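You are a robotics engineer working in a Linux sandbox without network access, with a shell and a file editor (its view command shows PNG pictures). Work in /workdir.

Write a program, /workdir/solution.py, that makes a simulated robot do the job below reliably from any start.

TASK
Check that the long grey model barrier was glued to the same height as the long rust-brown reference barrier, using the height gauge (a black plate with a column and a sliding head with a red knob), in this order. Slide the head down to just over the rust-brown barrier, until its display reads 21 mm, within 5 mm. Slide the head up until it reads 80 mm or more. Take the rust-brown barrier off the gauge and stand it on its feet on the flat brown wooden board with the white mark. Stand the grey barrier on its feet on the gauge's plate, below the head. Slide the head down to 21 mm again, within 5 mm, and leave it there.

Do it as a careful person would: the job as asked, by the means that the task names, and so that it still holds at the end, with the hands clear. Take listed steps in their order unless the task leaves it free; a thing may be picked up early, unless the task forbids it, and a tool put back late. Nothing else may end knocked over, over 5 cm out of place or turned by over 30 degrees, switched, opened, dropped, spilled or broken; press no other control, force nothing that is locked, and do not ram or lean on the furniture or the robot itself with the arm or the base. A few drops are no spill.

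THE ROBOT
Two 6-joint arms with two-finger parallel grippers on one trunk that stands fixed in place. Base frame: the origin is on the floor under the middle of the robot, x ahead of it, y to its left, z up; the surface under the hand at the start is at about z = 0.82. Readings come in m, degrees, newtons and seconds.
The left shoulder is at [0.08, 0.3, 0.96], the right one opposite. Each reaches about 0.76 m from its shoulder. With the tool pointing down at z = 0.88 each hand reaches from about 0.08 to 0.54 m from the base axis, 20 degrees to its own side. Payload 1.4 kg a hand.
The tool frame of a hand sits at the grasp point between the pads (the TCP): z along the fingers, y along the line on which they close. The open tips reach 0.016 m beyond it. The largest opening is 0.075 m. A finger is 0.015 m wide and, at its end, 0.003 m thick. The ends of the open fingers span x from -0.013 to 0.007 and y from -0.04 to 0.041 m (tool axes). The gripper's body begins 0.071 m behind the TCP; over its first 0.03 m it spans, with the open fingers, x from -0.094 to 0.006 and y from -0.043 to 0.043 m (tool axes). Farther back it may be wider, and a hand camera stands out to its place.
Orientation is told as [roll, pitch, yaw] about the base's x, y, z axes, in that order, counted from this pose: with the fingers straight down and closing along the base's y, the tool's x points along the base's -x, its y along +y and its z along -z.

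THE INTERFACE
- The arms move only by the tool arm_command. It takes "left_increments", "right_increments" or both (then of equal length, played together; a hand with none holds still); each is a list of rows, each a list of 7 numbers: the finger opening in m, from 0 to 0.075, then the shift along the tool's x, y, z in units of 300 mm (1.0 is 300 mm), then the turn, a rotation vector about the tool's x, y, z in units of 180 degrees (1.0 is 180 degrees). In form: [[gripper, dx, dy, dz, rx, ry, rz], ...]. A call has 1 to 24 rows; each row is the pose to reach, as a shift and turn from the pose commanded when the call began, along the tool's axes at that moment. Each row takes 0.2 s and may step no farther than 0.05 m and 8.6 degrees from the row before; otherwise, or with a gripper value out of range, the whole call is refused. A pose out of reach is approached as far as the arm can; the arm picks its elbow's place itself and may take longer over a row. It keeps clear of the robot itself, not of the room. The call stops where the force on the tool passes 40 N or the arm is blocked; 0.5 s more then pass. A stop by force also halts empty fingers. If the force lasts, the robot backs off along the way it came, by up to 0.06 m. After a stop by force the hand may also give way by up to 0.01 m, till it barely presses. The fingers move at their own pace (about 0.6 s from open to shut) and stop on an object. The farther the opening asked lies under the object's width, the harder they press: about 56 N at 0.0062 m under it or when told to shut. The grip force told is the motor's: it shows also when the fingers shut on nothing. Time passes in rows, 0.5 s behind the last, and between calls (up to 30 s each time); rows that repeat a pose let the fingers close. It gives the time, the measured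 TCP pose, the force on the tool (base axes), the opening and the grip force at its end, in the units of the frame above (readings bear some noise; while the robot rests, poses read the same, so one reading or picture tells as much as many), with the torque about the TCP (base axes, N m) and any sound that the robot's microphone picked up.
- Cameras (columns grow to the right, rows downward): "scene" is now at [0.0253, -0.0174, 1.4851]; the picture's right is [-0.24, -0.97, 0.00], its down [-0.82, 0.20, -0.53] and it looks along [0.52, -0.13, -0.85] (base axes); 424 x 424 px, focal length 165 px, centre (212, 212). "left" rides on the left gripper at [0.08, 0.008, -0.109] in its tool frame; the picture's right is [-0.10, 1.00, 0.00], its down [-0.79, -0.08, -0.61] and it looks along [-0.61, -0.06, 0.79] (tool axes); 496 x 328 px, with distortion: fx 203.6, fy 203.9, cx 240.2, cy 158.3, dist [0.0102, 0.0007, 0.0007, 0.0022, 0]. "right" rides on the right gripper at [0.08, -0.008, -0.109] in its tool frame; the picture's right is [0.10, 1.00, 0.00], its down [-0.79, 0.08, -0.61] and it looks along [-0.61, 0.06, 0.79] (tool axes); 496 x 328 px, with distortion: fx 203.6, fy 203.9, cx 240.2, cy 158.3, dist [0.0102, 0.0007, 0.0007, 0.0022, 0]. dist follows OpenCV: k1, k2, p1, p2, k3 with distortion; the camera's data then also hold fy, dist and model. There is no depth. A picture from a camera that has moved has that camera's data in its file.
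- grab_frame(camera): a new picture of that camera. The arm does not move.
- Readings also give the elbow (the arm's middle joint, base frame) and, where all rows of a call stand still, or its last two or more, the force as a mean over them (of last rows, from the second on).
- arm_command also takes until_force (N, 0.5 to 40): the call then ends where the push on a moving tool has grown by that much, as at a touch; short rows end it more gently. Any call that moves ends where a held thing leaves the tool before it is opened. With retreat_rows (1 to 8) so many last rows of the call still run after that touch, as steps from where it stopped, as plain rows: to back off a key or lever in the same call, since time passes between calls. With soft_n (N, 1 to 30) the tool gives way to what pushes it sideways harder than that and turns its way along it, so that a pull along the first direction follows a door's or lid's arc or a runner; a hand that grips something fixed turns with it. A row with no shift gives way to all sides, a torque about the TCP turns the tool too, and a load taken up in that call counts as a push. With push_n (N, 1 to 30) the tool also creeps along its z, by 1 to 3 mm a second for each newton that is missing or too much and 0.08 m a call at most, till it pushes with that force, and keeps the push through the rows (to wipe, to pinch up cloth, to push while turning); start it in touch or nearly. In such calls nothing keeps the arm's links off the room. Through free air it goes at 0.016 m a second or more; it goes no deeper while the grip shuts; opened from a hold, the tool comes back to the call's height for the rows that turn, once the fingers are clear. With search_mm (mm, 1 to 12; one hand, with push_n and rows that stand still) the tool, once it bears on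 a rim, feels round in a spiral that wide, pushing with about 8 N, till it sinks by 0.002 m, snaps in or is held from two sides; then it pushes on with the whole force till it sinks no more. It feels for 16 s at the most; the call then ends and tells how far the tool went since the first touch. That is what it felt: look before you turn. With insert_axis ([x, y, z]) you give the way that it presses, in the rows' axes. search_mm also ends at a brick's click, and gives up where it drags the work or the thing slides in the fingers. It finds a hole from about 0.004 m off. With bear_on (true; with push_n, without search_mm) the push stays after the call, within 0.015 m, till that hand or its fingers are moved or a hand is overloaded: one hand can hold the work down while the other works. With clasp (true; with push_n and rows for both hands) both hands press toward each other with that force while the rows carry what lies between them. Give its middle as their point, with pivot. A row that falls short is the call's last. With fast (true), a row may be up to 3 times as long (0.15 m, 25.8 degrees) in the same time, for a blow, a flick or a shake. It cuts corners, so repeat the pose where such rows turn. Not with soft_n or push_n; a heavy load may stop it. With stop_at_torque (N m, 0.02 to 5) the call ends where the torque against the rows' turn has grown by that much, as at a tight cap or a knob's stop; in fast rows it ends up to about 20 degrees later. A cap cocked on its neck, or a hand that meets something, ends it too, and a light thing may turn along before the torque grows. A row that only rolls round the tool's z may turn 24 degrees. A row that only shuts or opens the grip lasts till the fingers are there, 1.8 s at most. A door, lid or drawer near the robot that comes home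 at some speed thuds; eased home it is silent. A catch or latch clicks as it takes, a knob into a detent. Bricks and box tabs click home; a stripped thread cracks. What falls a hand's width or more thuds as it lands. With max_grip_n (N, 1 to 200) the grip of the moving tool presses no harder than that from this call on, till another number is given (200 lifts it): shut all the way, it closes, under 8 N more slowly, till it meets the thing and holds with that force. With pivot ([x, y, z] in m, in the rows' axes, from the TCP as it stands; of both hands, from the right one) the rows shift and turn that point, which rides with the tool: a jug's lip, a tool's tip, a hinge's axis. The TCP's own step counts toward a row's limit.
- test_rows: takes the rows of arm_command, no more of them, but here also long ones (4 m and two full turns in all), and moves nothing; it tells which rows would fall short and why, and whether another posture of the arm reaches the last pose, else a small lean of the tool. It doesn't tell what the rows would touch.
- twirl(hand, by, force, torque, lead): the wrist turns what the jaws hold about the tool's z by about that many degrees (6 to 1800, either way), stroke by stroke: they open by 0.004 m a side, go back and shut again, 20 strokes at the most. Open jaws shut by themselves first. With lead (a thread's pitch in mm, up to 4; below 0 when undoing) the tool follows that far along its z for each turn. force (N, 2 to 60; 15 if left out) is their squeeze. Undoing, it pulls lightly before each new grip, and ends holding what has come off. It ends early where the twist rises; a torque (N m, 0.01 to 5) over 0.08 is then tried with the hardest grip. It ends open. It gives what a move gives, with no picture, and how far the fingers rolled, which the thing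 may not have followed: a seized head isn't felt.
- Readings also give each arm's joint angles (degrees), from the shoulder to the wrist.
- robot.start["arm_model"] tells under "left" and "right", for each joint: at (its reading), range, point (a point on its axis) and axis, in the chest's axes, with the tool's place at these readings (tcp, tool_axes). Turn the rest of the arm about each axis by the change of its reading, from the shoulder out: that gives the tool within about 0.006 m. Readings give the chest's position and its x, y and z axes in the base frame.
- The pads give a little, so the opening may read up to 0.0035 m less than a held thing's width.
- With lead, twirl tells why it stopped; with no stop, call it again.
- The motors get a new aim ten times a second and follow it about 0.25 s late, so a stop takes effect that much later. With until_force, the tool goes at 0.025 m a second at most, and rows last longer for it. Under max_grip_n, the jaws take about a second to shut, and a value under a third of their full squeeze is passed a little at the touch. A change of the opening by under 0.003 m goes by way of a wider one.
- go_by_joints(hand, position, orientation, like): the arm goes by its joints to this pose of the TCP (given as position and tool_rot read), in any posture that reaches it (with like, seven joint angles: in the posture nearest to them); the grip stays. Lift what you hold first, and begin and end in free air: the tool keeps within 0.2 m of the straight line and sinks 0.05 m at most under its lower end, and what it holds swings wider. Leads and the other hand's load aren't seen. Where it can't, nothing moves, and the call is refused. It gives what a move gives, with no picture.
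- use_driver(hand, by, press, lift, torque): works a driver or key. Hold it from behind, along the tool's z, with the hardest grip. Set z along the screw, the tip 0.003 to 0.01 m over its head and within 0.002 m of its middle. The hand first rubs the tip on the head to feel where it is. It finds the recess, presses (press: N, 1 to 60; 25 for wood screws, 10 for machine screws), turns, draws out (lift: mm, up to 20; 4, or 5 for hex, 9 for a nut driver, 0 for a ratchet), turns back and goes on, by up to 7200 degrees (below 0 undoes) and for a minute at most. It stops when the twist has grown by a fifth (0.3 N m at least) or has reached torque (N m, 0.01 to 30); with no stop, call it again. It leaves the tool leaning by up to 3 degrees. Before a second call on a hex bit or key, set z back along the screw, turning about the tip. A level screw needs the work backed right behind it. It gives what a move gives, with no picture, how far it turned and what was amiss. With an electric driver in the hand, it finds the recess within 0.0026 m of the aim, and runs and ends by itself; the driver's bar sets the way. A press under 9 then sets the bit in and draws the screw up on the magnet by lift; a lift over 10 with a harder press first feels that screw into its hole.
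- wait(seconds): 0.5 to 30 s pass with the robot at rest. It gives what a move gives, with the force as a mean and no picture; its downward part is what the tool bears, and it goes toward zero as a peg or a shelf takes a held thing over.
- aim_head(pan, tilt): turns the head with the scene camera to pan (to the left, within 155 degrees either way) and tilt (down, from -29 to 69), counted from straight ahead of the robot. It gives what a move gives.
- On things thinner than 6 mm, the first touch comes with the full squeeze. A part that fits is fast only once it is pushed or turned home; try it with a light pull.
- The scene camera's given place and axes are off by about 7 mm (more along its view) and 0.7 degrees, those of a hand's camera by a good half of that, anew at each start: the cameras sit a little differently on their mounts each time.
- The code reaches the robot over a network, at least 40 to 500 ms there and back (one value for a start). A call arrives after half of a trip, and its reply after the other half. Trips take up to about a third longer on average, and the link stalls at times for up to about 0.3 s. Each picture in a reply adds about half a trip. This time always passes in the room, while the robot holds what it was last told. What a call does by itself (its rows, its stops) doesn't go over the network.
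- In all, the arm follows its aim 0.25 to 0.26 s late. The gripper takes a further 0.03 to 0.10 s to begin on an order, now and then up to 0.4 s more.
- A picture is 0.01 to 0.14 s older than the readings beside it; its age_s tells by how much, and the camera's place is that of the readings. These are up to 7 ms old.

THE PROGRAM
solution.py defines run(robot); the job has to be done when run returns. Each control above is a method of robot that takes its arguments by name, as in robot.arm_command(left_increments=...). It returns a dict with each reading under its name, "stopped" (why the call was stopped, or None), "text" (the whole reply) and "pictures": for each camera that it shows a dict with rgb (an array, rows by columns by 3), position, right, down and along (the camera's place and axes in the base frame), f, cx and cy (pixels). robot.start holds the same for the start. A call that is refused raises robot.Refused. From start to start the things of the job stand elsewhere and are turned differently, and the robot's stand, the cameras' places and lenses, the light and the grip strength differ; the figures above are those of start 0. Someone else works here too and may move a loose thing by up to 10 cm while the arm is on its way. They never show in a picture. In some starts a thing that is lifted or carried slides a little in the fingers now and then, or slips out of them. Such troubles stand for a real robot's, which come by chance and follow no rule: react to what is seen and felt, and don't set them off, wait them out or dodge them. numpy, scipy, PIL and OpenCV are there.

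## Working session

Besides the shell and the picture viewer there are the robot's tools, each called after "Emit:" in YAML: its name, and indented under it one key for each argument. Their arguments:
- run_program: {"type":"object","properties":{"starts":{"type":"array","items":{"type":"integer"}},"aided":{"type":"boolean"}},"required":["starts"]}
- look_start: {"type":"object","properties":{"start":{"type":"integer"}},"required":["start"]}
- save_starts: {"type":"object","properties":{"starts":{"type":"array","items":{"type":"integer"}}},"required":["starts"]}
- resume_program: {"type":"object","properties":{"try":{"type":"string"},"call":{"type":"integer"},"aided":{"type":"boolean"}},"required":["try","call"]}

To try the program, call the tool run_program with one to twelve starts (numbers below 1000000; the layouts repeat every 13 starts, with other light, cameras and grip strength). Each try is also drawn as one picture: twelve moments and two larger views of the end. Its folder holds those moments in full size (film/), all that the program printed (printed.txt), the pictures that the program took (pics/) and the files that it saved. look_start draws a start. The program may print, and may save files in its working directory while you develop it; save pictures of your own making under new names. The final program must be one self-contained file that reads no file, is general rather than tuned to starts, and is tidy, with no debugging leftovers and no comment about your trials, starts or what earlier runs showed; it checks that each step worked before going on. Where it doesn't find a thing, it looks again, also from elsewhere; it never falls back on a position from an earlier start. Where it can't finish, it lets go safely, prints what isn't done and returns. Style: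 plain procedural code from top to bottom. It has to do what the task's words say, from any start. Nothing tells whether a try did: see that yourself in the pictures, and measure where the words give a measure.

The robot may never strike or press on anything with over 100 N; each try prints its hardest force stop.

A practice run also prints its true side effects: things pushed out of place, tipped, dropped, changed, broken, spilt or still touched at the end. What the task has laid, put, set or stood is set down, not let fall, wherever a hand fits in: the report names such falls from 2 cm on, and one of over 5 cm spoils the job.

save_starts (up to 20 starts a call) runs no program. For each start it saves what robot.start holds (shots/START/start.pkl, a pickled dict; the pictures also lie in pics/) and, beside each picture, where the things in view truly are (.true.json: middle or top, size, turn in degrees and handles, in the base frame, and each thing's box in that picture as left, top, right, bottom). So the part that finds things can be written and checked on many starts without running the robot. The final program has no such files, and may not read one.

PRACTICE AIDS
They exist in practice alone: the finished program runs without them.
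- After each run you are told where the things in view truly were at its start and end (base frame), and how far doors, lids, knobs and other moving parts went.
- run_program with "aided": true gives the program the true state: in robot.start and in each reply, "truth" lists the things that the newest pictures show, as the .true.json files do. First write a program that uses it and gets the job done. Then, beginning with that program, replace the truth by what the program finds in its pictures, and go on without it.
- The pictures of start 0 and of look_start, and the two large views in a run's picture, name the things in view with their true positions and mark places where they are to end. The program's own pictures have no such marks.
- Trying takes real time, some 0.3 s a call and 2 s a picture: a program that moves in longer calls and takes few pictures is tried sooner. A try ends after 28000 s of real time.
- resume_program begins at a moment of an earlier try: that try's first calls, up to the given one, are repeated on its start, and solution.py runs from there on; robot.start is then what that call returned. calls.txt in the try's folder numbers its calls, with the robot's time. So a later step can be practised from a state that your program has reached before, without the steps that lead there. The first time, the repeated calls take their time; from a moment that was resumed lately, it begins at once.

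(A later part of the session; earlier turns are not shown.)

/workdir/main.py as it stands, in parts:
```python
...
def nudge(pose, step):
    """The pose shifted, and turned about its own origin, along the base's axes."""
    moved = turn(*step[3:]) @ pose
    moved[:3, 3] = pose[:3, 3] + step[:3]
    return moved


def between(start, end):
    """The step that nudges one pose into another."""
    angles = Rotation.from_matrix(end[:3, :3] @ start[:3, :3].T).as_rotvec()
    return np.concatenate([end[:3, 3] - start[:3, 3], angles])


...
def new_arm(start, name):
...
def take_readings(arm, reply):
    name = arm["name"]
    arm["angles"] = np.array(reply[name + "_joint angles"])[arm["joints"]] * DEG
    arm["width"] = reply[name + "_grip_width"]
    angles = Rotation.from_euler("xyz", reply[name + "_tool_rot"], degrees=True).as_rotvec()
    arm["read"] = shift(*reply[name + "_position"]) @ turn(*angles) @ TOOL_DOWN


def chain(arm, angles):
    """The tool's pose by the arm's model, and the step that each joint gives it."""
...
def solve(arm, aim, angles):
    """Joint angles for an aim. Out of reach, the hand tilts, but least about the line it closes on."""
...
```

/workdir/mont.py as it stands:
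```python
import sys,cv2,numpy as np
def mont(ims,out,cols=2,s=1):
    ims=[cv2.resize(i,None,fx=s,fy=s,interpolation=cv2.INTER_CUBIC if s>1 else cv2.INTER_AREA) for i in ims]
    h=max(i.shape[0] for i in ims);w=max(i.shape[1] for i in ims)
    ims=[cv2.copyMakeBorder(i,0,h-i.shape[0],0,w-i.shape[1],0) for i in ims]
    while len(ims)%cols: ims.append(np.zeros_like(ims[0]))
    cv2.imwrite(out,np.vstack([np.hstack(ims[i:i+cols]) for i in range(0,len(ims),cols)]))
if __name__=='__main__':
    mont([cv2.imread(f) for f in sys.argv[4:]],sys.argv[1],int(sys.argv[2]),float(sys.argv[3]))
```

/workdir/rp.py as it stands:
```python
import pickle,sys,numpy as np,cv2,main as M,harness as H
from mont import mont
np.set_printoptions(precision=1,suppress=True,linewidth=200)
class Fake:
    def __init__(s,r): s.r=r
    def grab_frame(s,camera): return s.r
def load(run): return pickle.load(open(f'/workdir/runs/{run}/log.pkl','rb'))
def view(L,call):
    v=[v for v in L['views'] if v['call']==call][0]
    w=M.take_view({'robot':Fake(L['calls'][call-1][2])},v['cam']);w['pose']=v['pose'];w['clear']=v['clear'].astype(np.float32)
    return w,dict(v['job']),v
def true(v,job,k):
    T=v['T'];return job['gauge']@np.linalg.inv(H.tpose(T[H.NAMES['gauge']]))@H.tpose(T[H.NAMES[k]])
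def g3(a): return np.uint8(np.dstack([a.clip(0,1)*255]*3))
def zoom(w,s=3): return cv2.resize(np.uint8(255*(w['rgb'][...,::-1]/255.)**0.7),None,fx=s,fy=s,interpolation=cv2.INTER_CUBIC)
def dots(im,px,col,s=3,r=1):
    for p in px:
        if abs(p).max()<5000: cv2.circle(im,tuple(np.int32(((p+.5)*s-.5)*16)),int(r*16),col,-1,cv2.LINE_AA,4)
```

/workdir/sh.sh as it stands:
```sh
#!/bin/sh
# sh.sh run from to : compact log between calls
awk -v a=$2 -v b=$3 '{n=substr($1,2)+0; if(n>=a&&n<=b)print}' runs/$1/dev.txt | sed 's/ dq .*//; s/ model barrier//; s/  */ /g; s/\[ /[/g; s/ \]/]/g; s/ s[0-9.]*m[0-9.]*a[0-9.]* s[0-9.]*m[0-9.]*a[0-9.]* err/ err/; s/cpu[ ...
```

Emit:
run_program:
  starts: [21,26,16,33,34,35,36,37,38,39]
  aided: true

```text
start 21: the program ran to its end; ended at 662 s after 321 calls; force stops 0; side effects: none; picture: runs/011_start21/film.png
truly, at the start (base frame, m): height gauge head middle [0.607, -0.074, 0.943], slid to 0.0588 (shut 0.0, open 0.095); rusty model barrier middle [0.562, -0.05, 0.854], turned -90.0 degrees; diorama base board middle [0.388, -0.045, 0.824], turned 85.0 degrees; grey model barrier middle [0.495, -0.025, 0.829], turned -91.0 degrees; height gauge plate top [0.562, -0.07, 0.845], turned -90.0 degrees; ruler middle [0.63, 0.43, 0.821], turned -90.0 degrees; height gauge middle [0.58, -0.07, 0.915], turned -90.0 degrees; sanding block middle [0.68, 0.21, 0.835], turned 0.0 degrees; glued barrier rail middle [0.74, -0.391, 0.836], turned -106.0 degrees; top drawer middle [0.518, 0.39, 0.537], slid to 0.0 (shut 0.0, open 0.315); cutting mat middle [0.765, -0.45, 0.821], turned -90.0 degrees; barrier rail middle [0.822, -0.375, 0.825], turned -89.0 degrees
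truly, at the end (base frame, m): height gauge head middle [0.607, -0.074, 0.971], slid to 0.0861 (shut 0.0, open 0.095); rusty model barrier middle [0.391, -0.047, 0.838], turned -100.0 degrees; diorama base board middle [0.388, -0.045, 0.824], turned 85.0 degrees; grey model barrier middle [0.495, -0.025, 0.829], turned -91.0 degrees; height gauge plate top [0.562, -0.07, 0.845], turned -90.0 degrees; sanding block middle [0.68, 0.21, 0.835], turned 0.0 degrees; height gauge middle [0.58, -0.07, 0.915], turned -90.0 degrees; glued barrier rail middle [0.74, -0.391, 0.836], turned -106.0 degrees; ruler middle [0.63, 0.43, 0.821], turned -90.0 degrees; glued barrier post middle [0.766, -0.324, 0.832], turned -106.0 degrees; cutting mat middle [0.765, -0.45, 0.821], turned -90.0 degrees
truly, parts that move: height gauge head slides from 0 (shut) to 95 (open) mm: 58.8 at the start, 20.1 to 86.2 on the way, 86.1 at the end; top drawer slides from 0 (shut) to 315 (open) mm: 0 at the start, 0 to 0 on the way, 0 at the end
Trying again: the grey barrier is not where it was.
Trying again: the grey barrier is not where it was.
Trying again: the grey barrier is not where it was.
Trying again: the grey barrier is not where it was.
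Trying again: the grey barrier is not where it was.
Trying again: the grey barrier is not where it was.
Trying again: the grey barrier is not where it was.
Trying again: the grey barrier is not where it was.
Trying again: the grey barrier is not where it was.
Trying again: the grey barrier is not where it was.
Trying again: the grey barrier is not where it was.
Not done: stand the grey barrier below the head; slide the head down over the grey barrier.
END [('rust', 0), ('grey', 0)]

start 26: the program ran to its end; ended at 350 s after 179 calls; force stops 0; side effects: none; picture: runs/011_start26/film.png
truly, at the start (base frame, m): height gauge head middle [0.657, -0.074, 0.943], slid to 0.0588 (shut 0.0, open 0.095); rusty model barrier middle [0.612, -0.05, 0.854], turned -90.0 degrees; diorama base board middle [0.445, -0.031, 0.824], turned 78.0 degrees; grey model barrier middle [0.545, -0.025, 0.829], turned -91.0 degrees; height gauge plate top [0.612, -0.07, 0.845], turned -90.0 degrees; ruler middle [0.68, 0.43, 0.821], turned -90.0 degrees; height gauge middle [0.63, -0.07, 0.915], turned -90.0 degrees; sanding block middle [0.73, 0.21, 0.835], turned 0.0 degrees; top drawer middle [0.568, 0.39, 0.537], slid to 0.0 (shut 0.0, open 0.315); glued barrier rail middle [0.79, -0.391, 0.836], turned -106.0 degrees; glued barrier post middle [0.816, -0.324, 0.832], turned -106.0 degrees; cutting mat middle [0.815, -0.45, 0.821], turned -90.0 degrees
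truly, at the end (base frame, m): height gauge head middle [0.657, -0.074, 0.971], slid to 0.0865 (shut 0.0, open 0.095); rusty model barrier middle [0.447, -0.023, 0.838], turned -102.0 degrees; diorama base board middle [0.445, -0.031, 0.824], turned 78.0 degrees; grey model barrier middle [0.601, -0.07, 0.854], turned -92.0 degrees; height gauge plate top [0.612, -0.07, 0.845], turned -90.0 degrees; sanding block middle [0.73, 0.21, 0.835], turned 0.0 degrees; height gauge middle [0.63, -0.07, 0.915], turned -90.0 degrees; glued barrier rail middle [0.79, -0.391, 0.836], turned -106.0 degrees; ruler middle [0.68, 0.43, 0.821], turned -90.0 degrees; glued barrier post middle [0.816, -0.324, 0.832], turned -106.0 degrees; cutting mat middle [0.815, -0.45, 0.821], turned -90.0 degrees
truly, parts that move: height gauge head slides from 0 (shut) to 95 (open) mm: 58.8 at the start, 20.7 to 86.9 on the way, 86.5 at the end; top drawer slides from 0 (shut) to 315 (open) mm: 0 at the start, 0 to 0 on the way, 0 at the end
Trying again: the grey barrier has fallen over.
Trying again: the grey barrier has fallen over.
Trying again: the grey barrier has fallen over.
Trying again: the grey barrier has fallen over.
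Trying again: the grey barrier has fallen over.
Trying again: the grey barrier has fallen over.
Trying again: the grey barrier has fallen over.
Trying again: the grey barrier has fallen over.
Trying again: the grey barrier has fallen over.
Trying again: the grey barrier has fallen over.
Not done: stand the grey barrier below the head; slide the head down over the grey barrier.
END [('rust', 0), ('grey', 93)]

start 16: the program ran to its end; ended at 359 s after 180 calls; force stops 0; side effects: none; picture: runs/011_start16/film.png
truly, at the start (base frame, m): height gauge head middle [0.607, -0.024, 0.943], slid to 0.0588 (shut 0.0, open 0.095); rusty model barrier middle [0.562, 0.0, 0.854], turned -90.0 degrees; diorama base board middle [0.401, 0.051, 0.824], turned 90.0 degrees; grey model barrier middle [0.495, 0.025, 0.829], turned -91.0 degrees; height gauge plate top [0.562, -0.02, 0.845], turned -90.0 degrees; sanding block middle [0.68, 0.26, 0.835], turned 0.0 degrees; ruler middle [0.63, 0.48, 0.821], turned -90.0 degrees; height gauge middle [0.58, -0.02, 0.915], turned -90.0 degrees; glued barrier rail middle [0.74, -0.341, 0.836], turned -106.0 degrees; cutting mat middle [0.765, -0.4, 0.821], turned -90.0 degrees; top drawer middle [0.518, 0.44, 0.537], slid to 0.0 (shut 0.0, open 0.315); barrier rail middle [0.822, -0.325, 0.825], turned -89.0 degrees; offcut tin middle [0.84, 0.265, 0.84], turned -90.0 degrees
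truly, at the end (base frame, m): height gauge head middle [0.607, -0.024, 0.906], slid to 0.0212 (shut 0.0, open 0.095); rusty model barrier middle [0.401, 0.055, 0.838], turned -90.0 degrees; diorama base board middle [0.401, 0.051, 0.824], turned 90.0 degrees; grey model barrier middle [0.563, -0.018, 0.854], turned -90.0 degrees; height gauge plate top [0.562, -0.02, 0.845], turned -90.0 degrees; sanding block middle [0.68, 0.26, 0.835], turned 0.0 degrees; height gauge middle [0.58, -0.02, 0.915], turned -90.0 degrees; glued barrier rail middle [0.74, -0.341, 0.836], turned -106.0 degrees; ruler middle [0.63, 0.48, 0.821], turned -90.0 degrees; glued barrier post middle [0.766, -0.274, 0.832], turned -106.0 degrees; cutting mat middle [0.765, -0.4, 0.821], turned -90.0 degrees
truly, parts that move: height gauge head slides from 0 (shut) to 95 (open) mm: 58.8 at the start, 21.2 to 86.7 on the way, 21.2 at the end; top drawer slides from 0 (shut) to 315 (open) mm: 0 at the start, 0 to 0 on the way, 0 at the end
Done: the head is at 22 mm over the grey barrier.
END [('rust', 0), ('grey', 0)]

start 33: the program ran to its end; ended at 315 s after 180 calls; force stops 0; side effects: none; picture: runs/011_start33/film.png
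truly, at the start (base frame, m): height gauge head middle [0.607, -0.024, 0.943], slid to 0.0588 (shut 0.0, open 0.095); rusty model barrier middle [0.562, 0.0, 0.854], turned -90.0 degrees; diorama base board middle [0.398, 0.0, 0.824], turned -77.0 degrees; grey model barrier middle [0.495, 0.025, 0.829], turned -91.0 degrees; height gauge plate top [0.562, -0.02, 0.845], turned -90.0 degrees; sanding block middle [0.68, 0.26, 0.835], turned 0.0 degrees; ruler middle [0.63, 0.48, 0.821], turned -90.0 degrees; height gauge middle [0.58, -0.02, 0.915], turned -90.0 degrees; cutting mat middle [0.765, -0.4, 0.821], turned -90.0 degrees; top drawer middle [0.518, 0.44, 0.537], slid to 0.0 (shut 0.0, open 0.315); barrier rail middle [0.822, -0.325, 0.825], turned -89.0 degrees; offcut tin middle [0.84, 0.265, 0.84], turned -90.0 degrees
truly, at the end (base frame, m): height gauge head middle [0.607, -0.024, 0.906], slid to 0.0215 (shut 0.0, open 0.095); rusty model barrier middle [0.401, -0.007, 0.838], turned -78.0 degrees; diorama base board middle [0.398, 0.0, 0.824], turned -77.0 degrees; grey model barrier middle [0.563, -0.021, 0.854], turned -89.0 degrees; height gauge plate top [0.562, -0.02, 0.845], turned -90.0 degrees; sanding block middle [0.68, 0.26, 0.835], turned 0.0 degrees; height gauge middle [0.58, -0.02, 0.915], turned -90.0 degrees; glued barrier rail middle [0.74, -0.341, 0.836], turned -106.0 degrees; glued barrier post middle [0.766, -0.274, 0.832], turned -106.0 degrees; ruler middle [0.63, 0.48, 0.821], turned -90.0 degrees; cutting mat middle [0.765, -0.4, 0.821], turned -90.0 degrees
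truly, parts that move: height gauge head slides from 0 (shut) to 95 (open) mm: 58.8 at the start, 19.9 to 86.3 on the way, 21.5 at the end; top drawer slides from 0 (shut) to 315 (open) mm: 0 at the start, 0 to 0 on the way, 0 at the end
Done: the head is at 22 mm over the grey barrier.
END [('rust', 0), ('grey', 0)]

start 34: the program ran to its end; ended at 366 s after 188 calls; force stops 0; side effects: none; picture: runs/011_start34/film.png
truly, at the start (base frame, m): height gauge head middle [0.607, -0.074, 0.943], slid to 0.0588 (shut 0.0, open 0.095); rusty model barrier middle [0.562, -0.05, 0.854], turned -90.0 degrees; diorama base board middle [0.388, -0.045, 0.824], turned 85.0 degrees; grey model barrier middle [0.495, -0.025, 0.829], turned -91.0 degrees; height gauge plate top [0.562, -0.07, 0.845], turned -90.0 degrees; ruler middle [0.63, 0.43, 0.821], turned -90.0 degrees; height gauge middle [0.58, -0.07, 0.915], turned -90.0 degrees; sanding block middle [0.68, 0.21, 0.835], turned 0.0 degrees; glued barrier rail middle [0.74, -0.391, 0.836], turned -106.0 degrees; top drawer middle [0.518, 0.39, 0.537], slid to 0.0 (shut 0.0, open 0.315); cutting mat middle [0.765, -0.45, 0.821], turned -90.0 degrees; barrier rail middle [0.822, -0.375, 0.825], turned -89.0 degrees
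truly, at the end (base frame, m): height gauge head middle [0.607, -0.074, 0.906], slid to 0.0212 (shut 0.0, open 0.095); rusty model barrier middle [0.388, -0.049, 0.838], turned -99.0 degrees; diorama base board middle [0.388, -0.045, 0.824], turned 85.0 degrees; grey model barrier middle [0.563, -0.069, 0.854], turned -90.0 degrees; height gauge plate top [0.562, -0.07, 0.845], turned -90.0 degrees; sanding block middle [0.68, 0.21, 0.835], turned 0.0 degrees; height gauge middle [0.58, -0.07, 0.915], turned -90.0 degrees; glued barrier rail middle [0.74, -0.391, 0.836], turned -106.0 degrees; ruler middle [0.63, 0.43, 0.821], turned -90.0 degrees; glued barrier post middle [0.766, -0.324, 0.832], turned -106.0 degrees; cutting mat middle [0.765, -0.45, 0.821], turned -90.0 degrees
truly, parts that move: height gauge head slides from 0 (shut) to 95 (open) mm: 58.8 at the start, 20.7 to 86.4 on the way, 21.2 at the end; top drawer slides from 0 (shut) to 315 (open) mm: 0 at the start, 0 to 0 on the way, 0 at the end
Done: the head is at 21 mm over the grey barrier.
END [('rust', 0), ('grey', 0)]

start 35: the program ran to its end; ended at 384 s after 187 calls; force stops 0; side effects: none; picture: runs/011_start35/film.png
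truly, at the start (base frame, m): height gauge head middle [0.607, -0.024, 0.943], slid to 0.0588 (shut 0.0, open 0.095); rusty model barrier middle [0.562, 0.0, 0.854], turned -90.0 degrees; diorama base board middle [0.394, 0.027, 0.824], turned -88.0 degrees; grey model barrier middle [0.495, 0.025, 0.829], turned -91.0 degrees; height gauge plate top [0.562, -0.02, 0.845], turned -90.0 degrees; sanding block middle [0.68, 0.26, 0.835], turned 0.0 degrees; ruler middle [0.63, 0.48, 0.821], turned -90.0 degrees; height gauge middle [0.58, -0.02, 0.915], turned -90.0 degrees; glued barrier rail middle [0.74, -0.341, 0.836], turned -106.0 degrees; glued barrier post middle [0.766, -0.274, 0.832], turned -106.0 degrees; cutting mat middle [0.765, -0.4, 0.821], turned -90.0 degrees; top drawer middle [0.518, 0.44, 0.537], slid to 0.0 (shut 0.0, open 0.315); barrier rail middle [0.822, -0.325, 0.825], turned -89.0 degrees; offcut tin middle [0.84, 0.265, 0.84], turned -90.0 degrees
truly, at the end (base frame, m): height gauge head middle [0.606, -0.024, 0.906], slid to 0.0217 (shut 0.0, open 0.095); rusty model barrier middle [0.393, 0.035, 0.838], turned -91.0 degrees; diorama base board middle [0.393, 0.027, 0.824], turned -88.0 degrees; grey model barrier middle [0.563, -0.02, 0.854], turned -90.0 degrees; height gauge plate top [0.562, -0.02, 0.845], turned -90.0 degrees; sanding block middle [0.68, 0.26, 0.835], turned 0.0 degrees; height gauge middle [0.58, -0.02, 0.915], turned -90.0 degrees; glued barrier rail middle [0.74, -0.341, 0.836], turned -106.0 degrees; glued barrier post middle [0.766, -0.274, 0.832], turned -106.0 degrees; ruler middle [0.63, 0.48, 0.821], turned -90.0 degrees; cutting mat middle [0.765, -0.4, 0.821], turned -90.0 degrees
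truly, parts that move: height gauge head slides from 0 (shut) to 95 (open) mm: 58.8 at the start, 21.7 to 88.1 on the way, 21.7 at the end; top drawer slides from 0 (shut) to 315 (open) mm: 0 at the start, 0 to 0 on the way, 0 at the end
Done: the head is at 22 mm over the grey barrier.
END [('rust', 0), ('grey', 0)]

start 36: the program ran to its end; ended at 311 s after 175 calls; force stops 0; side effects: none; picture: runs/011_start36/film.png
truly, at the start (base frame, m): height gauge head middle [0.607, 0.026, 0.943], slid to 0.0588 (shut 0.0, open 0.095); rusty model barrier middle [0.562, 0.05, 0.854], turned -90.0 degrees; diorama base board middle [0.398, -0.022, 0.824], turned -93.0 degrees; grey model barrier middle [0.495, 0.075, 0.829], turned -91.0 degrees; height gauge plate top [0.562, 0.03, 0.845], turned -90.0 degrees; sanding block middle [0.68, 0.31, 0.835], turned 0.0 degrees; height gauge middle [0.58, 0.03, 0.915], turned -90.0 degrees; ruler middle [0.63, 0.53, 0.821], turned -90.0 degrees; glued barrier rail middle [0.74, -0.291, 0.836], turned -106.0 degrees; cutting mat middle [0.765, -0.35, 0.821], turned -90.0 degrees; top drawer middle [0.518, 0.49, 0.537], slid to 0.0 (shut 0.0, open 0.315); super glue cap middle [0.75, -0.535, 0.895], turned -105.0 degrees; super glue bottle middle [0.75, -0.535, 0.865], turned -105.0 degrees; pigment dish middle [0.65, -0.64, 0.826], turned -90.0 degrees; barrier rail middle [0.822, -0.275, 0.825], turned -89.0 degrees; offcut tin middle [0.84, 0.315, 0.84], turned -90.0 degrees
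truly, at the end (base frame, m): height gauge head middle [0.607, 0.026, 0.907], slid to 0.0223 (shut 0.0, open 0.095); rusty model barrier middle [0.4, -0.021, 0.838], turned -99.0 degrees; diorama base board middle [0.398, -0.022, 0.824], turned -93.0 degrees; grey model barrier middle [0.565, 0.029, 0.854], turned -90.0 degrees; height gauge plate top [0.562, 0.03, 0.845], turned -90.0 degrees; sanding block middle [0.68, 0.31, 0.835], turned 0.0 degrees; height gauge middle [0.58, 0.03, 0.915], turned -90.0 degrees; glued barrier rail middle [0.74, -0.291, 0.836], turned -106.0 degrees; glued barrier post middle [0.766, -0.224, 0.832], turned -106.0 degrees; ruler middle [0.63, 0.53, 0.821], turned -90.0 degrees; cutting mat middle [0.765, -0.35, 0.821], turned -90.0 degrees
truly, parts that move: height gauge head slides from 0 (shut) to 95 (open) mm: 58.8 at the start, 21.5 to 86.7 on the way, 22.3 at the end; top drawer slides from 0 (shut) to 315 (open) mm: 0 at the start, 0 to 0 on the way, 0 at the end
Done: the head is at 23 mm over the grey barrier.
END [('rust', 0), ('grey', 0)]

start 37: the program ran to its end; ended at 309 s after 180 calls; force stops 0; side effects: none; picture: runs/011_start37/film.png
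truly, at the start (base frame, m): height gauge head middle [0.607, -0.024, 0.943], slid to 0.0588 (shut 0.0, open 0.095); rusty model barrier middle [0.562, 0.0, 0.854], turned -90.0 degrees; diorama base board middle [0.412, -0.099, 0.824], turned -103.0 degrees; grey model barrier middle [0.5, 0.025, 0.829], turned -90.0 degrees; height gauge plate top [0.562, -0.02, 0.845], turned -90.0 degrees; sanding block middle [0.68, 0.26, 0.835], turned 0.0 degrees; ruler middle [0.63, 0.48, 0.821], turned -90.0 degrees; height gauge middle [0.58, -0.02, 0.915], turned -90.0 degrees; glued barrier rail middle [0.74, -0.341, 0.836], turned -106.0 degrees; cutting mat middle [0.765, -0.4, 0.821], turned -90.0 degrees; top drawer middle [0.518, 0.44, 0.537], slid to 0.0 (shut 0.0, open 0.315); barrier rail middle [0.822, -0.325, 0.825], turned -89.0 degrees
truly, at the end (base frame, m): height gauge head middle [0.606, -0.024, 0.908], slid to 0.0233 (shut 0.0, open 0.095); rusty model barrier middle [0.412, -0.103, 0.838], turned -103.0 degrees; diorama base board middle [0.412, -0.099, 0.824], turned -103.0 degrees; grey model barrier middle [0.563, -0.022, 0.854], turned -89.0 degrees; height gauge plate top [0.562, -0.02, 0.845], turned -90.0 degrees; sanding block middle [0.68, 0.26, 0.835], turned 0.0 degrees; height gauge middle [0.58, -0.02, 0.915], turned -90.0 degrees; glued barrier rail middle [0.74, -0.341, 0.836], turned -106.0 degrees; ruler middle [0.63, 0.48, 0.821], turned -90.0 degrees; glued barrier post middle [0.766, -0.274, 0.832], turned -106.0 degrees; cutting mat middle [0.765, -0.4, 0.821], turned -90.0 degrees
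truly, parts that move: height gauge head slides from 0 (shut) to 95 (open) mm: 58.8 at the start, 21.9 to 87 on the way, 23.3 at the end; top drawer slides from 0 (shut) to 315 (open) mm: 0 at the start, 0 to 0 on the way, 0 at the end
Done: the head is at 23 mm over the grey barrier.
END [('rust', 0), ('grey', 0)]

start 38: the program ran to its end; ended at 322 s after 179 calls; force stops 0; side effects: none; picture: runs/011_start38/film.png
truly, at the start (base frame, m): height gauge head middle [0.557, 0.026, 0.943], slid to 0.0588 (shut 0.0, open 0.095); rusty model barrier middle [0.512, 0.05, 0.854], turned -90.0 degrees; diorama base board middle [0.361, -0.029, 0.824], turned -98.0 degrees; grey model barrier middle [0.445, 0.075, 0.829], turned -91.0 degrees; height gauge plate top [0.512, 0.03, 0.845], turned -90.0 degrees; sanding block middle [0.63, 0.31, 0.835], turned 0.0 degrees; glued barrier rail middle [0.69, -0.291, 0.836], turned -106.0 degrees; ruler middle [0.58, 0.53, 0.821], turned -90.0 degrees; height gauge middle [0.53, 0.03, 0.915], turned -90.0 degrees; cutting mat middle [0.715, -0.35, 0.821], turned -90.0 degrees; barrier rail middle [0.772, -0.275, 0.825], turned -89.0 degrees; super glue cap middle [0.7, -0.535, 0.895], turned -105.0 degrees; super glue bottle middle [0.7, -0.535, 0.865], turned -105.0 degrees; offcut tin middle [0.79, 0.315, 0.84], turned -90.0 degrees; pigment dish middle [0.6, -0.64, 0.826], turned -90.0 degrees; top drawer middle [0.468, 0.49, 0.537], slid to 0.0 (shut 0.0, open 0.315)
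truly, at the end (base frame, m): height gauge head middle [0.557, 0.026, 0.904], slid to 0.0189 (shut 0.0, open 0.095); rusty model barrier middle [0.364, -0.024, 0.838], turned -100.0 degrees; diorama base board middle [0.361, -0.029, 0.824], turned -98.0 degrees; grey model barrier middle [0.513, 0.028, 0.854], turned -90.0 degrees; height gauge plate top [0.512, 0.03, 0.845], turned -90.0 degrees; sanding block middle [0.63, 0.31, 0.835], turned 0.0 degrees; height gauge middle [0.53, 0.03, 0.915], turned -90.0 degrees; glued barrier rail middle [0.69, -0.291, 0.836], turned -106.0 degrees; glued barrier post middle [0.716, -0.224, 0.832], turned -106.0 degrees; ruler middle [0.58, 0.53, 0.821], turned -90.0 degrees; cutting mat middle [0.715, -0.35, 0.821], turned -90.0 degrees
truly, parts that move: height gauge head slides from 0 (shut) to 95 (open) mm: 58.8 at the start, 18.9 to 86.8 on the way, 18.9 at the end; top drawer slides from 0 (shut) to 315 (open) mm: 0 at the start, 0 to 0 on the way, 0 at the end
Done: the head is at 19 mm over the grey barrier.
END [('rust', 0), ('grey', 0)]

start 39: the program ran to its end; ended at 307 s after 184 calls; force stops 0; side effects: none; picture: runs/011_start39/film.png
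truly, at the start (base frame, m): height gauge head middle [0.657, -0.074, 0.943], slid to 0.0588 (shut 0.0, open 0.095); rusty model barrier middle [0.612, -0.05, 0.854], turned -90.0 degrees; diorama base board middle [0.445, -0.031, 0.824], turned 78.0 degrees; grey model barrier middle [0.545, -0.025, 0.829], turned -91.0 degrees; height gauge plate top [0.612, -0.07, 0.845], turned -90.0 degrees; ruler middle [0.68, 0.43, 0.821], turned -90.0 degrees; height gauge middle [0.63, -0.07, 0.915], turned -90.0 degrees; sanding block middle [0.73, 0.21, 0.835], turned 0.0 degrees; top drawer middle [0.568, 0.39, 0.537], slid to 0.0 (shut 0.0, open 0.315); glued barrier rail middle [0.79, -0.391, 0.836], turned -106.0 degrees; glued barrier post middle [0.816, -0.324, 0.832], turned -106.0 degrees; cutting mat middle [0.815, -0.45, 0.821], turned -90.0 degrees
truly, at the end (base frame, m): height gauge head middle [0.658, -0.075, 0.907], slid to 0.0221 (shut 0.0, open 0.095); rusty model barrier middle [0.448, -0.022, 0.838], turned -101.0 degrees; diorama base board middle [0.445, -0.031, 0.824], turned 78.0 degrees; grey model barrier middle [0.616, -0.069, 0.854], turned -92.0 degrees; height gauge plate top [0.613, -0.071, 0.845], turned -90.0 degrees; sanding block middle [0.73, 0.21, 0.835], turned 0.0 degrees; height gauge middle [0.631, -0.071, 0.915], turned -90.0 degrees; glued barrier rail middle [0.79, -0.391, 0.836], turned -106.0 degrees; glued barrier post middle [0.816, -0.324, 0.832], turned -106.0 degrees; ruler middle [0.68, 0.43, 0.821], turned -90.0 degrees; cutting mat middle [0.815, -0.45, 0.821], turned -90.0 degrees
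truly, parts that move: height gauge head slides from 0 (shut) to 95 (open) mm: 58.8 at the start, 22.1 to 87 on the way, 22.1 at the end; top drawer slides from 0 (shut) to 315 (open) mm: 0 at the start, 0 to 0 on the way, 0 at the end
Done: the head is at 22 mm over the grey barrier.
END [('rust', 0), ('grey', 0)]
```

```bash
cd /workdir && ./sh.sh 011_start21 115 130 | grep -v "move\|look l"; echo; n=$(grep -m1 "tilt 93" runs/011_start26/dev.txt | sed 's/\[\([0-9]*\).*/\1/'); grep choose_rail runs/011_start26/dev.txt | cut -c1-120; ./sh.sh 011_start26 $((n-17)) $((n+2)) | grep -v "look l"
```

```text
[115 192s] look r True [197, 206] at [-170.3 -220.7 170.8] d [-0.2 0.1 0.1] chi 1
[115 192s] find_head 86.7 true 0.0861 
[116 192s] find_board c0.75 m0.82 err [-1. -5.6 0.] 0.0 x1 tilt0 
[116 192s] find_barrier rust r0.86 s7.2m0.73a0.46 err [-0.2 1. 0.] 0.7 x1 tilt0 
[116 192s] find_barrier grey r0.94 s9.0m0.84a0.54 err [1. 0.7 0.] 0.3 x1 tilt0 
[116 192s] choose_rail_grip right {'lean': 0.524, 'along': -0.016, 'height': 0.005, 'cost': 3.96} 
[121 210s] look r True [99, 99] at [-88.7 27.7 72.6] d [1.9 -2.7 1.5] chi 5
[121 210s] find_barrier grey r0.83 s12.7m0.83a0.63 err [-1.1 -0.8 0.] -0.4 x1 tilt0 
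[124 215s] look r True [108, 109] at [-93.2 28.3 41.3] d [1.2 -0.9 0.2] chi 2
[124 215s] find_barrier grey r0.83 s12.3m0.81a0.62 err [-0.5 0.6 0.] -0.0 x1 tilt0 
[127 219s] look r True [129, 131] at [-93.8 29.3 18.8] d [1.1 -0.3 -0.1] chi 1
[127 219s] find_barrier grey r1.05 s17.9m0.64a0.66 err [-193.4 -120.7 10.1] 122.5 x0 tilt0 

[76 135s] choose_rail_grip left {'lean': 0.524, 'along': 0.016, 'height': 0.005, 'cost': 7.57} cpu0.7
[110 207s] choose_rail_grip right {'lean': 0.524, 'along': -0.016, 'height': 0.005, 'cost': 6.512} cpu0.6
[128 252s] set_gap 0.007 -> 0.0078 0.1N 
[129 253s] TRUE grey [0.547, -0.025, 0.83] -90.0 tilt 5 [0.82, 0.84]
[129 253s] set_gap 0 -> 0.0025 55.9N 
[130 255s] TRUE grey [0.544, -0.025, 0.864] -90.0 tilt 3 [0.853, 0.874]
[130 255s] move r err [-1. -1.8 -4.4] rot [-0.1 0.5 0.4] F [0.0, -0.2, -1.8]
[132 255s] TRUE grey [0.544, -0.026, 0.864] -90.0 tilt 3 [0.853, 0.874]
[132 255s] look r True [104, 104] at [-95.2 30.5 48.1] d [-1.8 2.9 0.1] chi 1
[133 260s] TRUE grey [0.612, -0.07, 0.865] -92.0 tilt 7 [0.854, 0.875]
[133 260s] move r err [-2.1 1.7 -6.2] rot [0.1 -2.7 -2.2] F [-8.6, -0.3, 0.1]
[135 260s] look r True [84, 85] at [-26.2 -14.9 46.9] d [1.3 -0.6 0.7] chi 3
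[136 262s] TRUE grey [0.614, -0.071, 0.856] -92.0 tilt 7 [0.845, 0.866]
[136 262s] move r err [0.5 -0.5 -8.3] rot [0.3 -3.2 -2.6] F [-6.2, 0.0, 1.4]
[137 264s] TRUE grey [0.612, -0.073, 0.858] -93.0 tilt 7 [0.847, 0.87]
[137 264s] move r err [-1.4 -0.1 -3.9] rot [-0.2 -3. -2.5] F [-0.7, 0.3, -1.4]
[138 266s] TRUE grey [0.612, -0.072, 0.86] -92.0 tilt 7 [0.849, 0.871]
[138 266s] move r err [-0.6 -1.1 -2.8] rot [0. -3.2 -2.3] F [-7.9, -1.6, -0.8]
[139 267s] TRUE grey [0.613, -0.072, 0.86] -93.0 tilt 7 [0.85, 0.871]
[139 267s] move r err [-0.8 -0. -3.5] rot [0.2 -2.8 -2.8] F [-3.4, -0.6, 0.3]
[140 269s] TRUE grey [0.612, -0.072, 0.861] -93.0 tilt 6 [0.851, 0.872]
[140 269s] move r err [-1.3 -0.1 -1.] rot [0.2 -2.7 -2.7] F [1.2, 0.8, 0.0]
[141 269s] look r True [83, 83] at [-26.3 -16. 43.9] d [0.5 0.1 -0.5] chi 2
[142 271s] TRUE grey [0.618, -0.071, 0.862] -92.0 tilt 8 [0.851, 0.872]
[142 271s] move r err [5. 1. 4.6] rot [0.4 -4.1 -2.5] F [0.3, 0.5, 0.8]
[143 272s] TRUE grey [0.62, -0.071, 0.855] -92.0 tilt 5 [0.845, 0.865]
[143 272s] set_gap 0.007 -> 0.0067 0.1N 
[144 274s] TRUE grey [0.621, -0.071, 0.854] -92.0 tilt 0 [0.845, 0.864]
[144 274s] set_gap 0.018 -> 0.0177 0.0N 
[145 276s] TRUE grey [0.601, -0.07, 0.854] -92.0 tilt 93 [0.844, 0.865]
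[145 276s] move r err [2.4 -1.5 6.1] rot [0.2 -4.6 -3.] F [13.4, 2.4, 0.8]
[146 278s] move r err [1.8 -1.4 -1.2] rot [0.1 -0.3 -0.3] F [-2.5, -0.8, -0.9]
[147 280s] move r err [0.5 1.1 0.8] rot [-0.1 -0. 0.2] F [3.6, -0.2, 0.3]
```

```bash
cd /workdir && grep "^\[1\(3[3-9]\|4[0-5]\) .*move" runs/011_start26/dev.txt | sed 's/rot.*dq/dq/'; python - <<'E'
from rp import *
for run,a,cs in ('011_start26','right',range(120,146)),('011_start39','right',range(128,146)),('011_start33','left',range(128,140)):
    L=load(run);arm=M.new_arm(L['start'],a);order=arm['order'];arm['limits'][:]=[-4,4];print(run)
    for c,(n,k,o) in enumerate(L['calls'],1):
        if a+'_increments' in k:
            r=k[a+'_increments'][-1];order=order@M.nudge(np.eye(4),np.r_[np.array(r[1:4])*.3,np.array(r[4:])*np.pi])
            q0=arm['angles'];M.take_readings(arm,o);tool,J=M.chain(arm,arm['angles'])
            if c in cs and len(k[a+'_increments'])>1:
                mis=M.between(tool,arm['read'])
                print(c,'mis',mis[:3]*1000,'as q',np.degrees(np.linalg.solve(J,mis))[1:4],'lag',np.degrees(np.linalg.solve(J,M.between(arm['read'],order)))[1:4],'moved',np.degrees(arm['angles']-q0)[1:4],'q3 %.0f'%np.degrees(arm['angles'][2]))
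E
```

```text
[133 260s] move r err [-2.1  1.7 -6.2] dq [ 0.2  1.2 -1.2  0.9 -0.1 -0.4] 
[136 262s] move r err [ 0.5 -0.5 -8.3] dq [-0.1  0.2  1.6 -1.8 -0.1  0.1] 
[137 264s] move r err [-1.4 -0.1 -3.9] dq [ 0.1 -0.2  1.1 -0.6  0.4  0.1] 
[138 266s] move r err [-0.6 -1.1 -2.8] dq [-0.1 -0.1  0.8 -0.5  0.1 -0.3] 
[139 267s] move r err [-0.8 -0.  -3.5] dq [ 0.  -0.   0.8 -0.5 -0.   0.4] 
[140 269s] move r err [-1.3 -0.1 -1. ] dq [ 0.  -0.1  0.4  0.1 -0.   0.3] 
[142 271s] move r err [5.  1.  4.6] dq [ 0.   0.3 -1.3 -0.2  0.   0.2] 
[145 276s] move r err [ 2.4 -1.5  6.1] dq [-0.2  0.2 -1.7  1.   0.1 -0.3] 
011_start26
120 mis [-0.4  0.3 -0.4] as q [ 0.1 -0.1  0.1] lag [ 0.5  0.8 -0.9] moved [ 1.7  1.1 -2.9] q3 69
123 mis [-0.4 -0.2 -0.2] as q [-0.1  0.2 -0.1] lag [ 1.2 -0.6 -0.9] moved [ 0.5 -0.2  0.1] q3 69
124 mis [-0.2  0.2  0.2] as q [-0.1  0.1 -0.1] lag [ 1.   0.1 -2. ] moved [ 0.4 -0.7  0.9] q3 68
125 mis [-0.1 -0.1 -0. ] as q [-0.1  0.1 -0.1] lag [ 1.2  0.7 -2. ] moved [-0.1  0.2 -0.3] q3 68
126 mis [ 0.   0.1 -0.2] as q [-0.1  0.1 -0.2] lag [ 1.2  0.9 -2.1] moved [0.  0.  0.1] q3 68
127 mis [-0.  -0.4 -0.2] as q [-0.1  0.2 -0.1] lag [ 1.3  1.  -2.1] moved [ 0.   0.  -0.1] q3 68
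130 mis [-0.7  0.1 -0.2] as q [-0.1  0.3 -0.1] lag [-1.4 -0.  -0.1] moved [-2.3 -4.3  7.7] q3 65
133 mis [-0.1 -0.4  0.4] as q [-0.1  0.2 -0.1] lag [-0.1  1.2 -0.9] moved [ 14.9 -27.9  11.7] q3 37
136 mis [ 0.2 -0.1  0.3] as q [-0.2  0.4 -0.3] lag [ 0.8 -1.   1. ] moved [-0.3  2.8 -3. ] q3 40
137 mis [-0.  -0.5 -0. ] as q [-0.3  0.5 -0.3] lag [-0.7 -1.1  0.6] moved [-0.4 -0.5  1.2] q3 39
138 mis [-0.4  0.2 -0.7] as q [-0.2  0.5 -0.3] lag [ 1.  -1.2  0.8] moved [ 0.1 -0.3  0.1] q3 39
139 mis [-0.1 -0.2  0.4] as q [-0.1  0.2 -0.1] lag [ 0.9 -1.2  0.9] moved [0.1 0.  0. ] q3 39
140 mis [-0.2 -0.5 -0.3] as q [-0.1  0.3 -0.1] lag [ 0.1 -1.2  0.5] moved [-0.1 -0.4  0.6] q3 38
142 mis [ 0.2 -0.4 -0.3] as q [ 0.1 -0.1  0.1] lag [ 0.4  0.8 -0.6] moved [ 1.1 -1.7 -0.7] q3 37
145 mis [-0.1 -0.  -0.2] as q [-0.   0.1 -0.1] lag [-1.1  0.9 -0.5] moved [-3.1 -0.8  3.2] q3 36
011_start39
128 mis [-0.1  0.  -0. ] as q [ 0.  0. -0.] lag [ 0.4  1.1 -0.2] moved [ 0.6 -0.3  0.7] q3 55
131 mis [-0.4 -0.1 -0.2] as q [-0.   0.1 -0. ] lag [ 1.   1.  -0.7] moved [-0.5  1.1 -1.3] q3 56
132 mis [-0.  -0.4 -0.3] as q [-0.   0.1 -0.1] lag [ 1.2  1.2 -0.8] moved [0. 0. 0.] q3 56
133 mis [ 0.1 -0.2  0.5] as q [-0.1  0.1 -0.1] lag [ 1.4  1.2 -0.7] moved [ 0.   0.2 -0.2] q3 56
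134 mis [-0.3  0.3  0.3] as q [-0.1  0.2 -0.1] lag [1.7 0.9 0. ] moved [-0.2  0.4 -0.3] q3 57
135 mis [-0.4  0.4 -0.2] as q [ 0. -0.  0.] lag [ 1.4  0.1 -0.2] moved [ 0.2 -0.6  0.6] q3 56
138 mis [ 0.  -0.3 -0.5] as q [-0.   0.1 -0.1] lag [-1.2 -0.3  0.2] moved [-1.5 -3.9  7. ] q3 52
141 mis [0.  0.3 0.5] as q [ 0.  -0.2  0.1] lag [-0.4  1.  -0.6] moved [  8.5 -15.4   6.9] q3 37
144 mis [-0.4  0.6  0.2] as q [ 0.1 -0.3  0.2] lag [ 0.7  0.8 -0.4] moved [-0.8  1.6 -1.3] q3 39
145 mis [-0.   0.2  0.7] as q [-0.  -0.1  0.1] lag [ 0.8 -0.2 -0.1] moved [ 0.1 -0.1  0.1] q3 38
011_start33
130 mis [-0.4  0.1 -0.1] as q [-0.   0.   0.1] lag [-0.9 -0.6  0.3] moved [-2.4 -4.5  6.8] q3 78
133 mis [0.1 0.2 0. ] as q [-0.2  0.4 -0.3] lag [ 0.6 -0.2  0.2] moved [ 21.6 -40.1  15.7] q3 37
136 mis [-0.1  0.  -0.4] as q [ 0. -0.  0.] lag [ 0.3 -0.2  0.2] moved [ 0.6  1.1 -1.1] q3 38
137 mis [0.2 0.2 0. ] as q [ 0. -0. -0.] lag [-0.9  1.1 -0.9] moved [-0.1 -1.6  1.5] q3 37
138 mis [-0.3 -0.2 -0.3] as q [-0.   0.1 -0.1] lag [-0.3 -0.3  0.1] moved [ 0.1  1.3 -1.1] q3 38
139 mis [-0.   0.1  0.2] as q [-0.3  0.5 -0.3] lag [-0.8 -0.1 -0.1] moved [ 0.  -0.3  0.3] q3 38
```

```bash
cd /workdir && grep "^\[\(11[6-9]\|12[0-9]\) .*\(move\|look r\|find_b\|TRUE\)" runs/011_start26/dev.txt | sed 's/rot.*F/F/; s/ s[0-9].*err/ err/'; echo; grep choose_rail runs/011_start39/dev.txt; grep "^\[\(12[4-9]\|13[0-7]\) .*\(move\|look r\|find_b\|TRUE\)" runs/011_start39/dev.txt | sed 's/rot.*F/F/; s/ s[0-9].*err/ err/'; python - <<'E'
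from rp import *
ims=[]
for run,cs in ('011_start26',(121,122)),('011_start21',(126,127)):
    L=load(run)
    for c in cs:
        w,job,v=view(L,c);ims.append(zoom(w,1.5))
mont(ims,'v/a.png',2,1)
E
```

```text
[116 232s] move r err [0.7 0.5 2.9] F [0.9, -0.3, 1.5] dq [ 0.  -0.2 -0.3  0.2 -0.1 -0.1] 
[117 233s] move r err [ 0.4 -1.3 -0.6] F [-1.2, -1.1, 0.8] dq [-0.2  0.1 -0.1  0.2 -0.2  0.3] 
[119 233s] look r True [123, 127] at [-93.1  28.4  39.4] d [0.3 1.8 0.5] chi 2
[119 233s] find_barrier grey r0.81 err [-0.3  0.3  0. ] -0.0 x1 tilt0 cpu2.6
[120 239s] move r err [-0.6  1.3  1.2] F [-1.2, 0.4, 1.9] dq [ 0.2 -0.1 -0.3  0.4  0.2  0.1] 
[122 239s] look r True [128, 128] at [-92.9  30.5  20.4] d [ 0.8 -0.2 -0.2] chi 2
[122 239s] find_barrier grey r0.81 err [0.2 0.3 0. ] 0.7 x1 tilt0 cpu2.7
[123 244s] move r err [-0.8 -0.8  2.9] F [-7.7, -1.0, 1.7] dq [-0.  -0.5  0.2  0.4  0.1  0.4] 
[124 246s] move r err [-1.7 -0.7  2.3] F [-7.1, -1.4, 2.8] dq [-0.  -0.1 -0.5  1.3 -0.   0.1] 
[125 247s] move r err [-1.8 -0.   2.3] F [-0.3, -0.1, 5.0] dq [ 0.1 -0.2 -0.3  1.   0.1  0.1] 
[126 249s] move r err [-1.6 -1.1  2.8] F [-1.2, -0.2, 5.5] dq [-0.1 -0.2 -0.3  1.1 -0.2  0. ] 
[127 250s] move r err [-2.6  1.2  2.6] F [-0.2, 0.3, 5.7] dq [ 0.2 -0.2 -0.3  1.  -0.1  0. ] 
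[129 253s]    TRUE grey model barrier [0.547, -0.025, 0.83] -90.0 tilt 5 [0.82, 0.84]

[75 117s] choose_rail_grip left {'lean': 0.524, 'along': 0.016, 'height': 0.005, 'cost': 7.894} cpu0.7
[114 188s] choose_rail_grip right {'lean': 0.524, 'along': -0.016, 'height': 0.005, 'cost': 8.39} cpu0.6
[124 216s] move r err [-0.2 -0.3  1.6] F [-7.6, -1.8, 1.2] dq [-0.1 -0.1 -0.1  0.3 -0.1 -0. ] 
[126 216s] look r True [85, 85] at [-91.9  81.1  41.2] d [0.1 1.  0.2] chi 1
[126 216s] find_barrier grey r0.82 err [-1.4 -0.9  0. ] -0.3 x1 tilt0 cpu2.6
[127 221s] move r err [2.8 1.5 5.3] F [-0.3, 0.0, 2.2] dq [ 0.1 -0.3 -0.4 -0.2  0.1  0.2] 
[128 222s] move r err [-0.3  1.4  0.5] F [-0.4, 0.3, 1.5] dq [ 0.2  0.3 -0.7  0.5  0.1 -0.2] 
[130 222s] look r True [88, 88] at [-90.6  81.2  20. ] d [ 0.9 -0.5  0.1] chi 1
[130 222s] find_barrier grey r0.79 err [-1.4 -0.9  0. ] -0.3 x1 tilt0 cpu2.6
[131 226s] move r err [1.8 0.6 5.7] F [-1.3, 0.3, 3.8] dq [ 0.  -0.4 -0.4  0.2  0.1  0.1] 
[132 228s] move r err [1.3 1.5 5.7] F [4.3, 0.8, 4.8] dq [ 0.1 -0.4 -0.4  0.2  0.1  0.1] 
[133 229s] move r err [1.6 0.6 4.8] F [7.0, 2.2, 6.3] dq [ 0.  -0.4 -0.2  0.   0.1  0.1] 
[134 231s] move r err [1.3 0.5 4.9] F [-4.4, -1.4, 3.9] dq [ 0.  -0.6  0.2 -0.3  0.1  0.1] 
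[135 232s] move r err [1.5 0.5 5.6] F [-8.1, -3.2, 3.1] dq [ 0.  -0.4 -0.4  0.3  0.1  0.1] 
[136 233s]    TRUE grey model barrier [0.551, 0.028, 0.829] -89.0 tilt 0 [0.82, 0.839]
[137 234s]    TRUE grey model barrier [0.551, 0.029, 0.83] -87.0 tilt 4 [0.82, 0.841]
```

View /workdir/v/a.png

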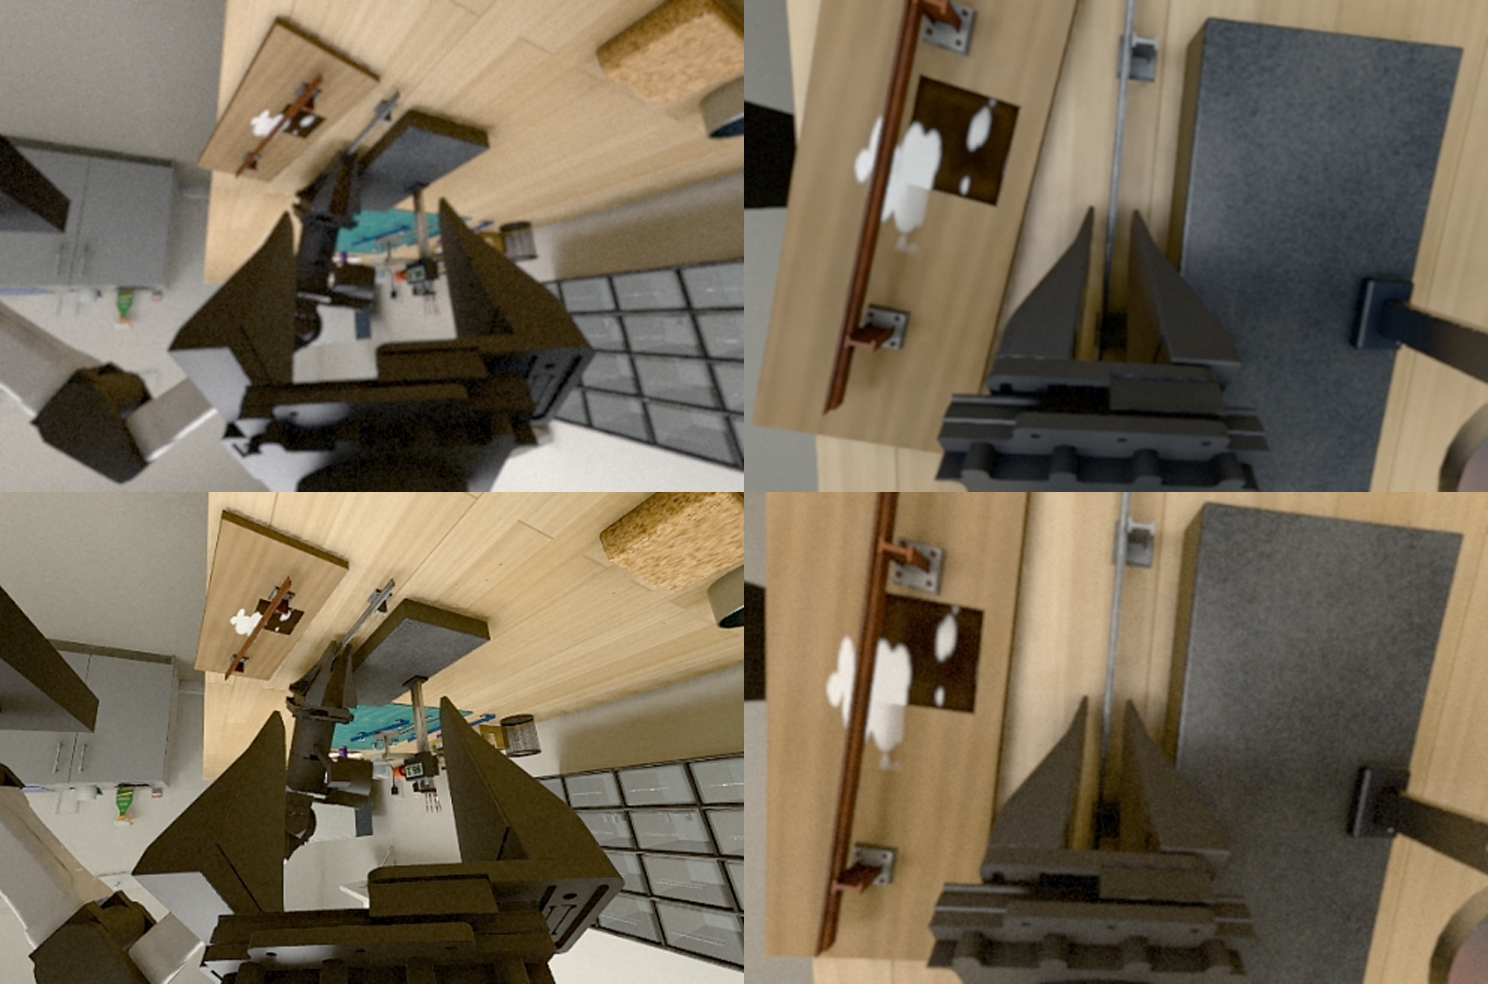

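```bash
cd /workdir && for r in runs/011_* runs/010_start{21,30,31,32}; do awk -v r=${r#runs/} '/choose_rail_grip/{g=$4" "$6" "$8" "$10; z="";on=1} on&&/ move /{s=$0; sub(/.*err \[/,"",s); sub(/\].*/,"",s); split(s,a," "); z=z" "a[3]} on&&/look/{z=""} on&&/set_gap 0.007/{print r,g,"|",z; on=0}' $r/dev.txt; done
```

```text
011_start16 left 0.419, 0.0, 0.005, |  -2. -0.5
011_start16 left 0.314, 0.024, 0.005, |  -0.2
011_start21 left 0.524, 0.0, 0.005, |  -0.3
011_start26 left 0.524, 0.016, 0.005, |  1.4
011_start26 right 0.524, -0.016, 0.005, |  2.9 2.3 2.3 2.8 2.6
011_start33 right 0.419, -0.032, 0.005, |  -0.8
011_start33 left 0.314, 0.024, 0.005, |  -0.8
011_start34 left 0.524, 0.0, 0.005, |  3.8 -2.4 -2.1 -2.1 3.2
011_start34 right 0.524, -0.016, 0.005, |  3.3 3.6 3.1 3.6 3.4
011_start35 left 0.419, 0.0, 0.005, |  -2.2 -0.9
011_start35 left 0.419, 0.016, 0.005, |  -0.2
011_start36 left 0.419, 0.0, 0.005, |  -0.8
011_start36 left 0.419, 0.016, 0.005, |  0.5
011_start37 left 0.524, 0.0, 0.005, |  -1.4
011_start37 left 0.524, 0.016, 0.005, |  0.4
011_start38 left 0.419, 0.0, 0.005, |  1.2
011_start38 left 0.209, 0.032, 0.005, |  -0.5
011_start39 left 0.524, 0.016, 0.005, |  3.8 1.8 3.4 2.4 1.8
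011_start39 right 0.524, -0.016, 0.005, |  5.7 5.7 4.8 4.9 5.6
010_start21 left 0.524, 0.0, 0.005, |  0.
010_start21 right 0.524, -0.016, 0.005, |  -0.5
010_start30 left 0.419, 0.0, 0.005, |  0.1
010_start30 left 0.524, 0.016, 0.01, |  1.7 1.6 0.2
010_start31 left 0.419, 0.032, 0.005, |  -1.4 1.
010_start31 right 0.524, -0.024, 0.01, |  2.6 2.3 2.3 2. 1.5
010_start32 left 0.419, 0.0, 0.005, |  -1.1 -0.9
010_start32 right 0.524, -0.016, 0.005, |  0.8 1.3
```

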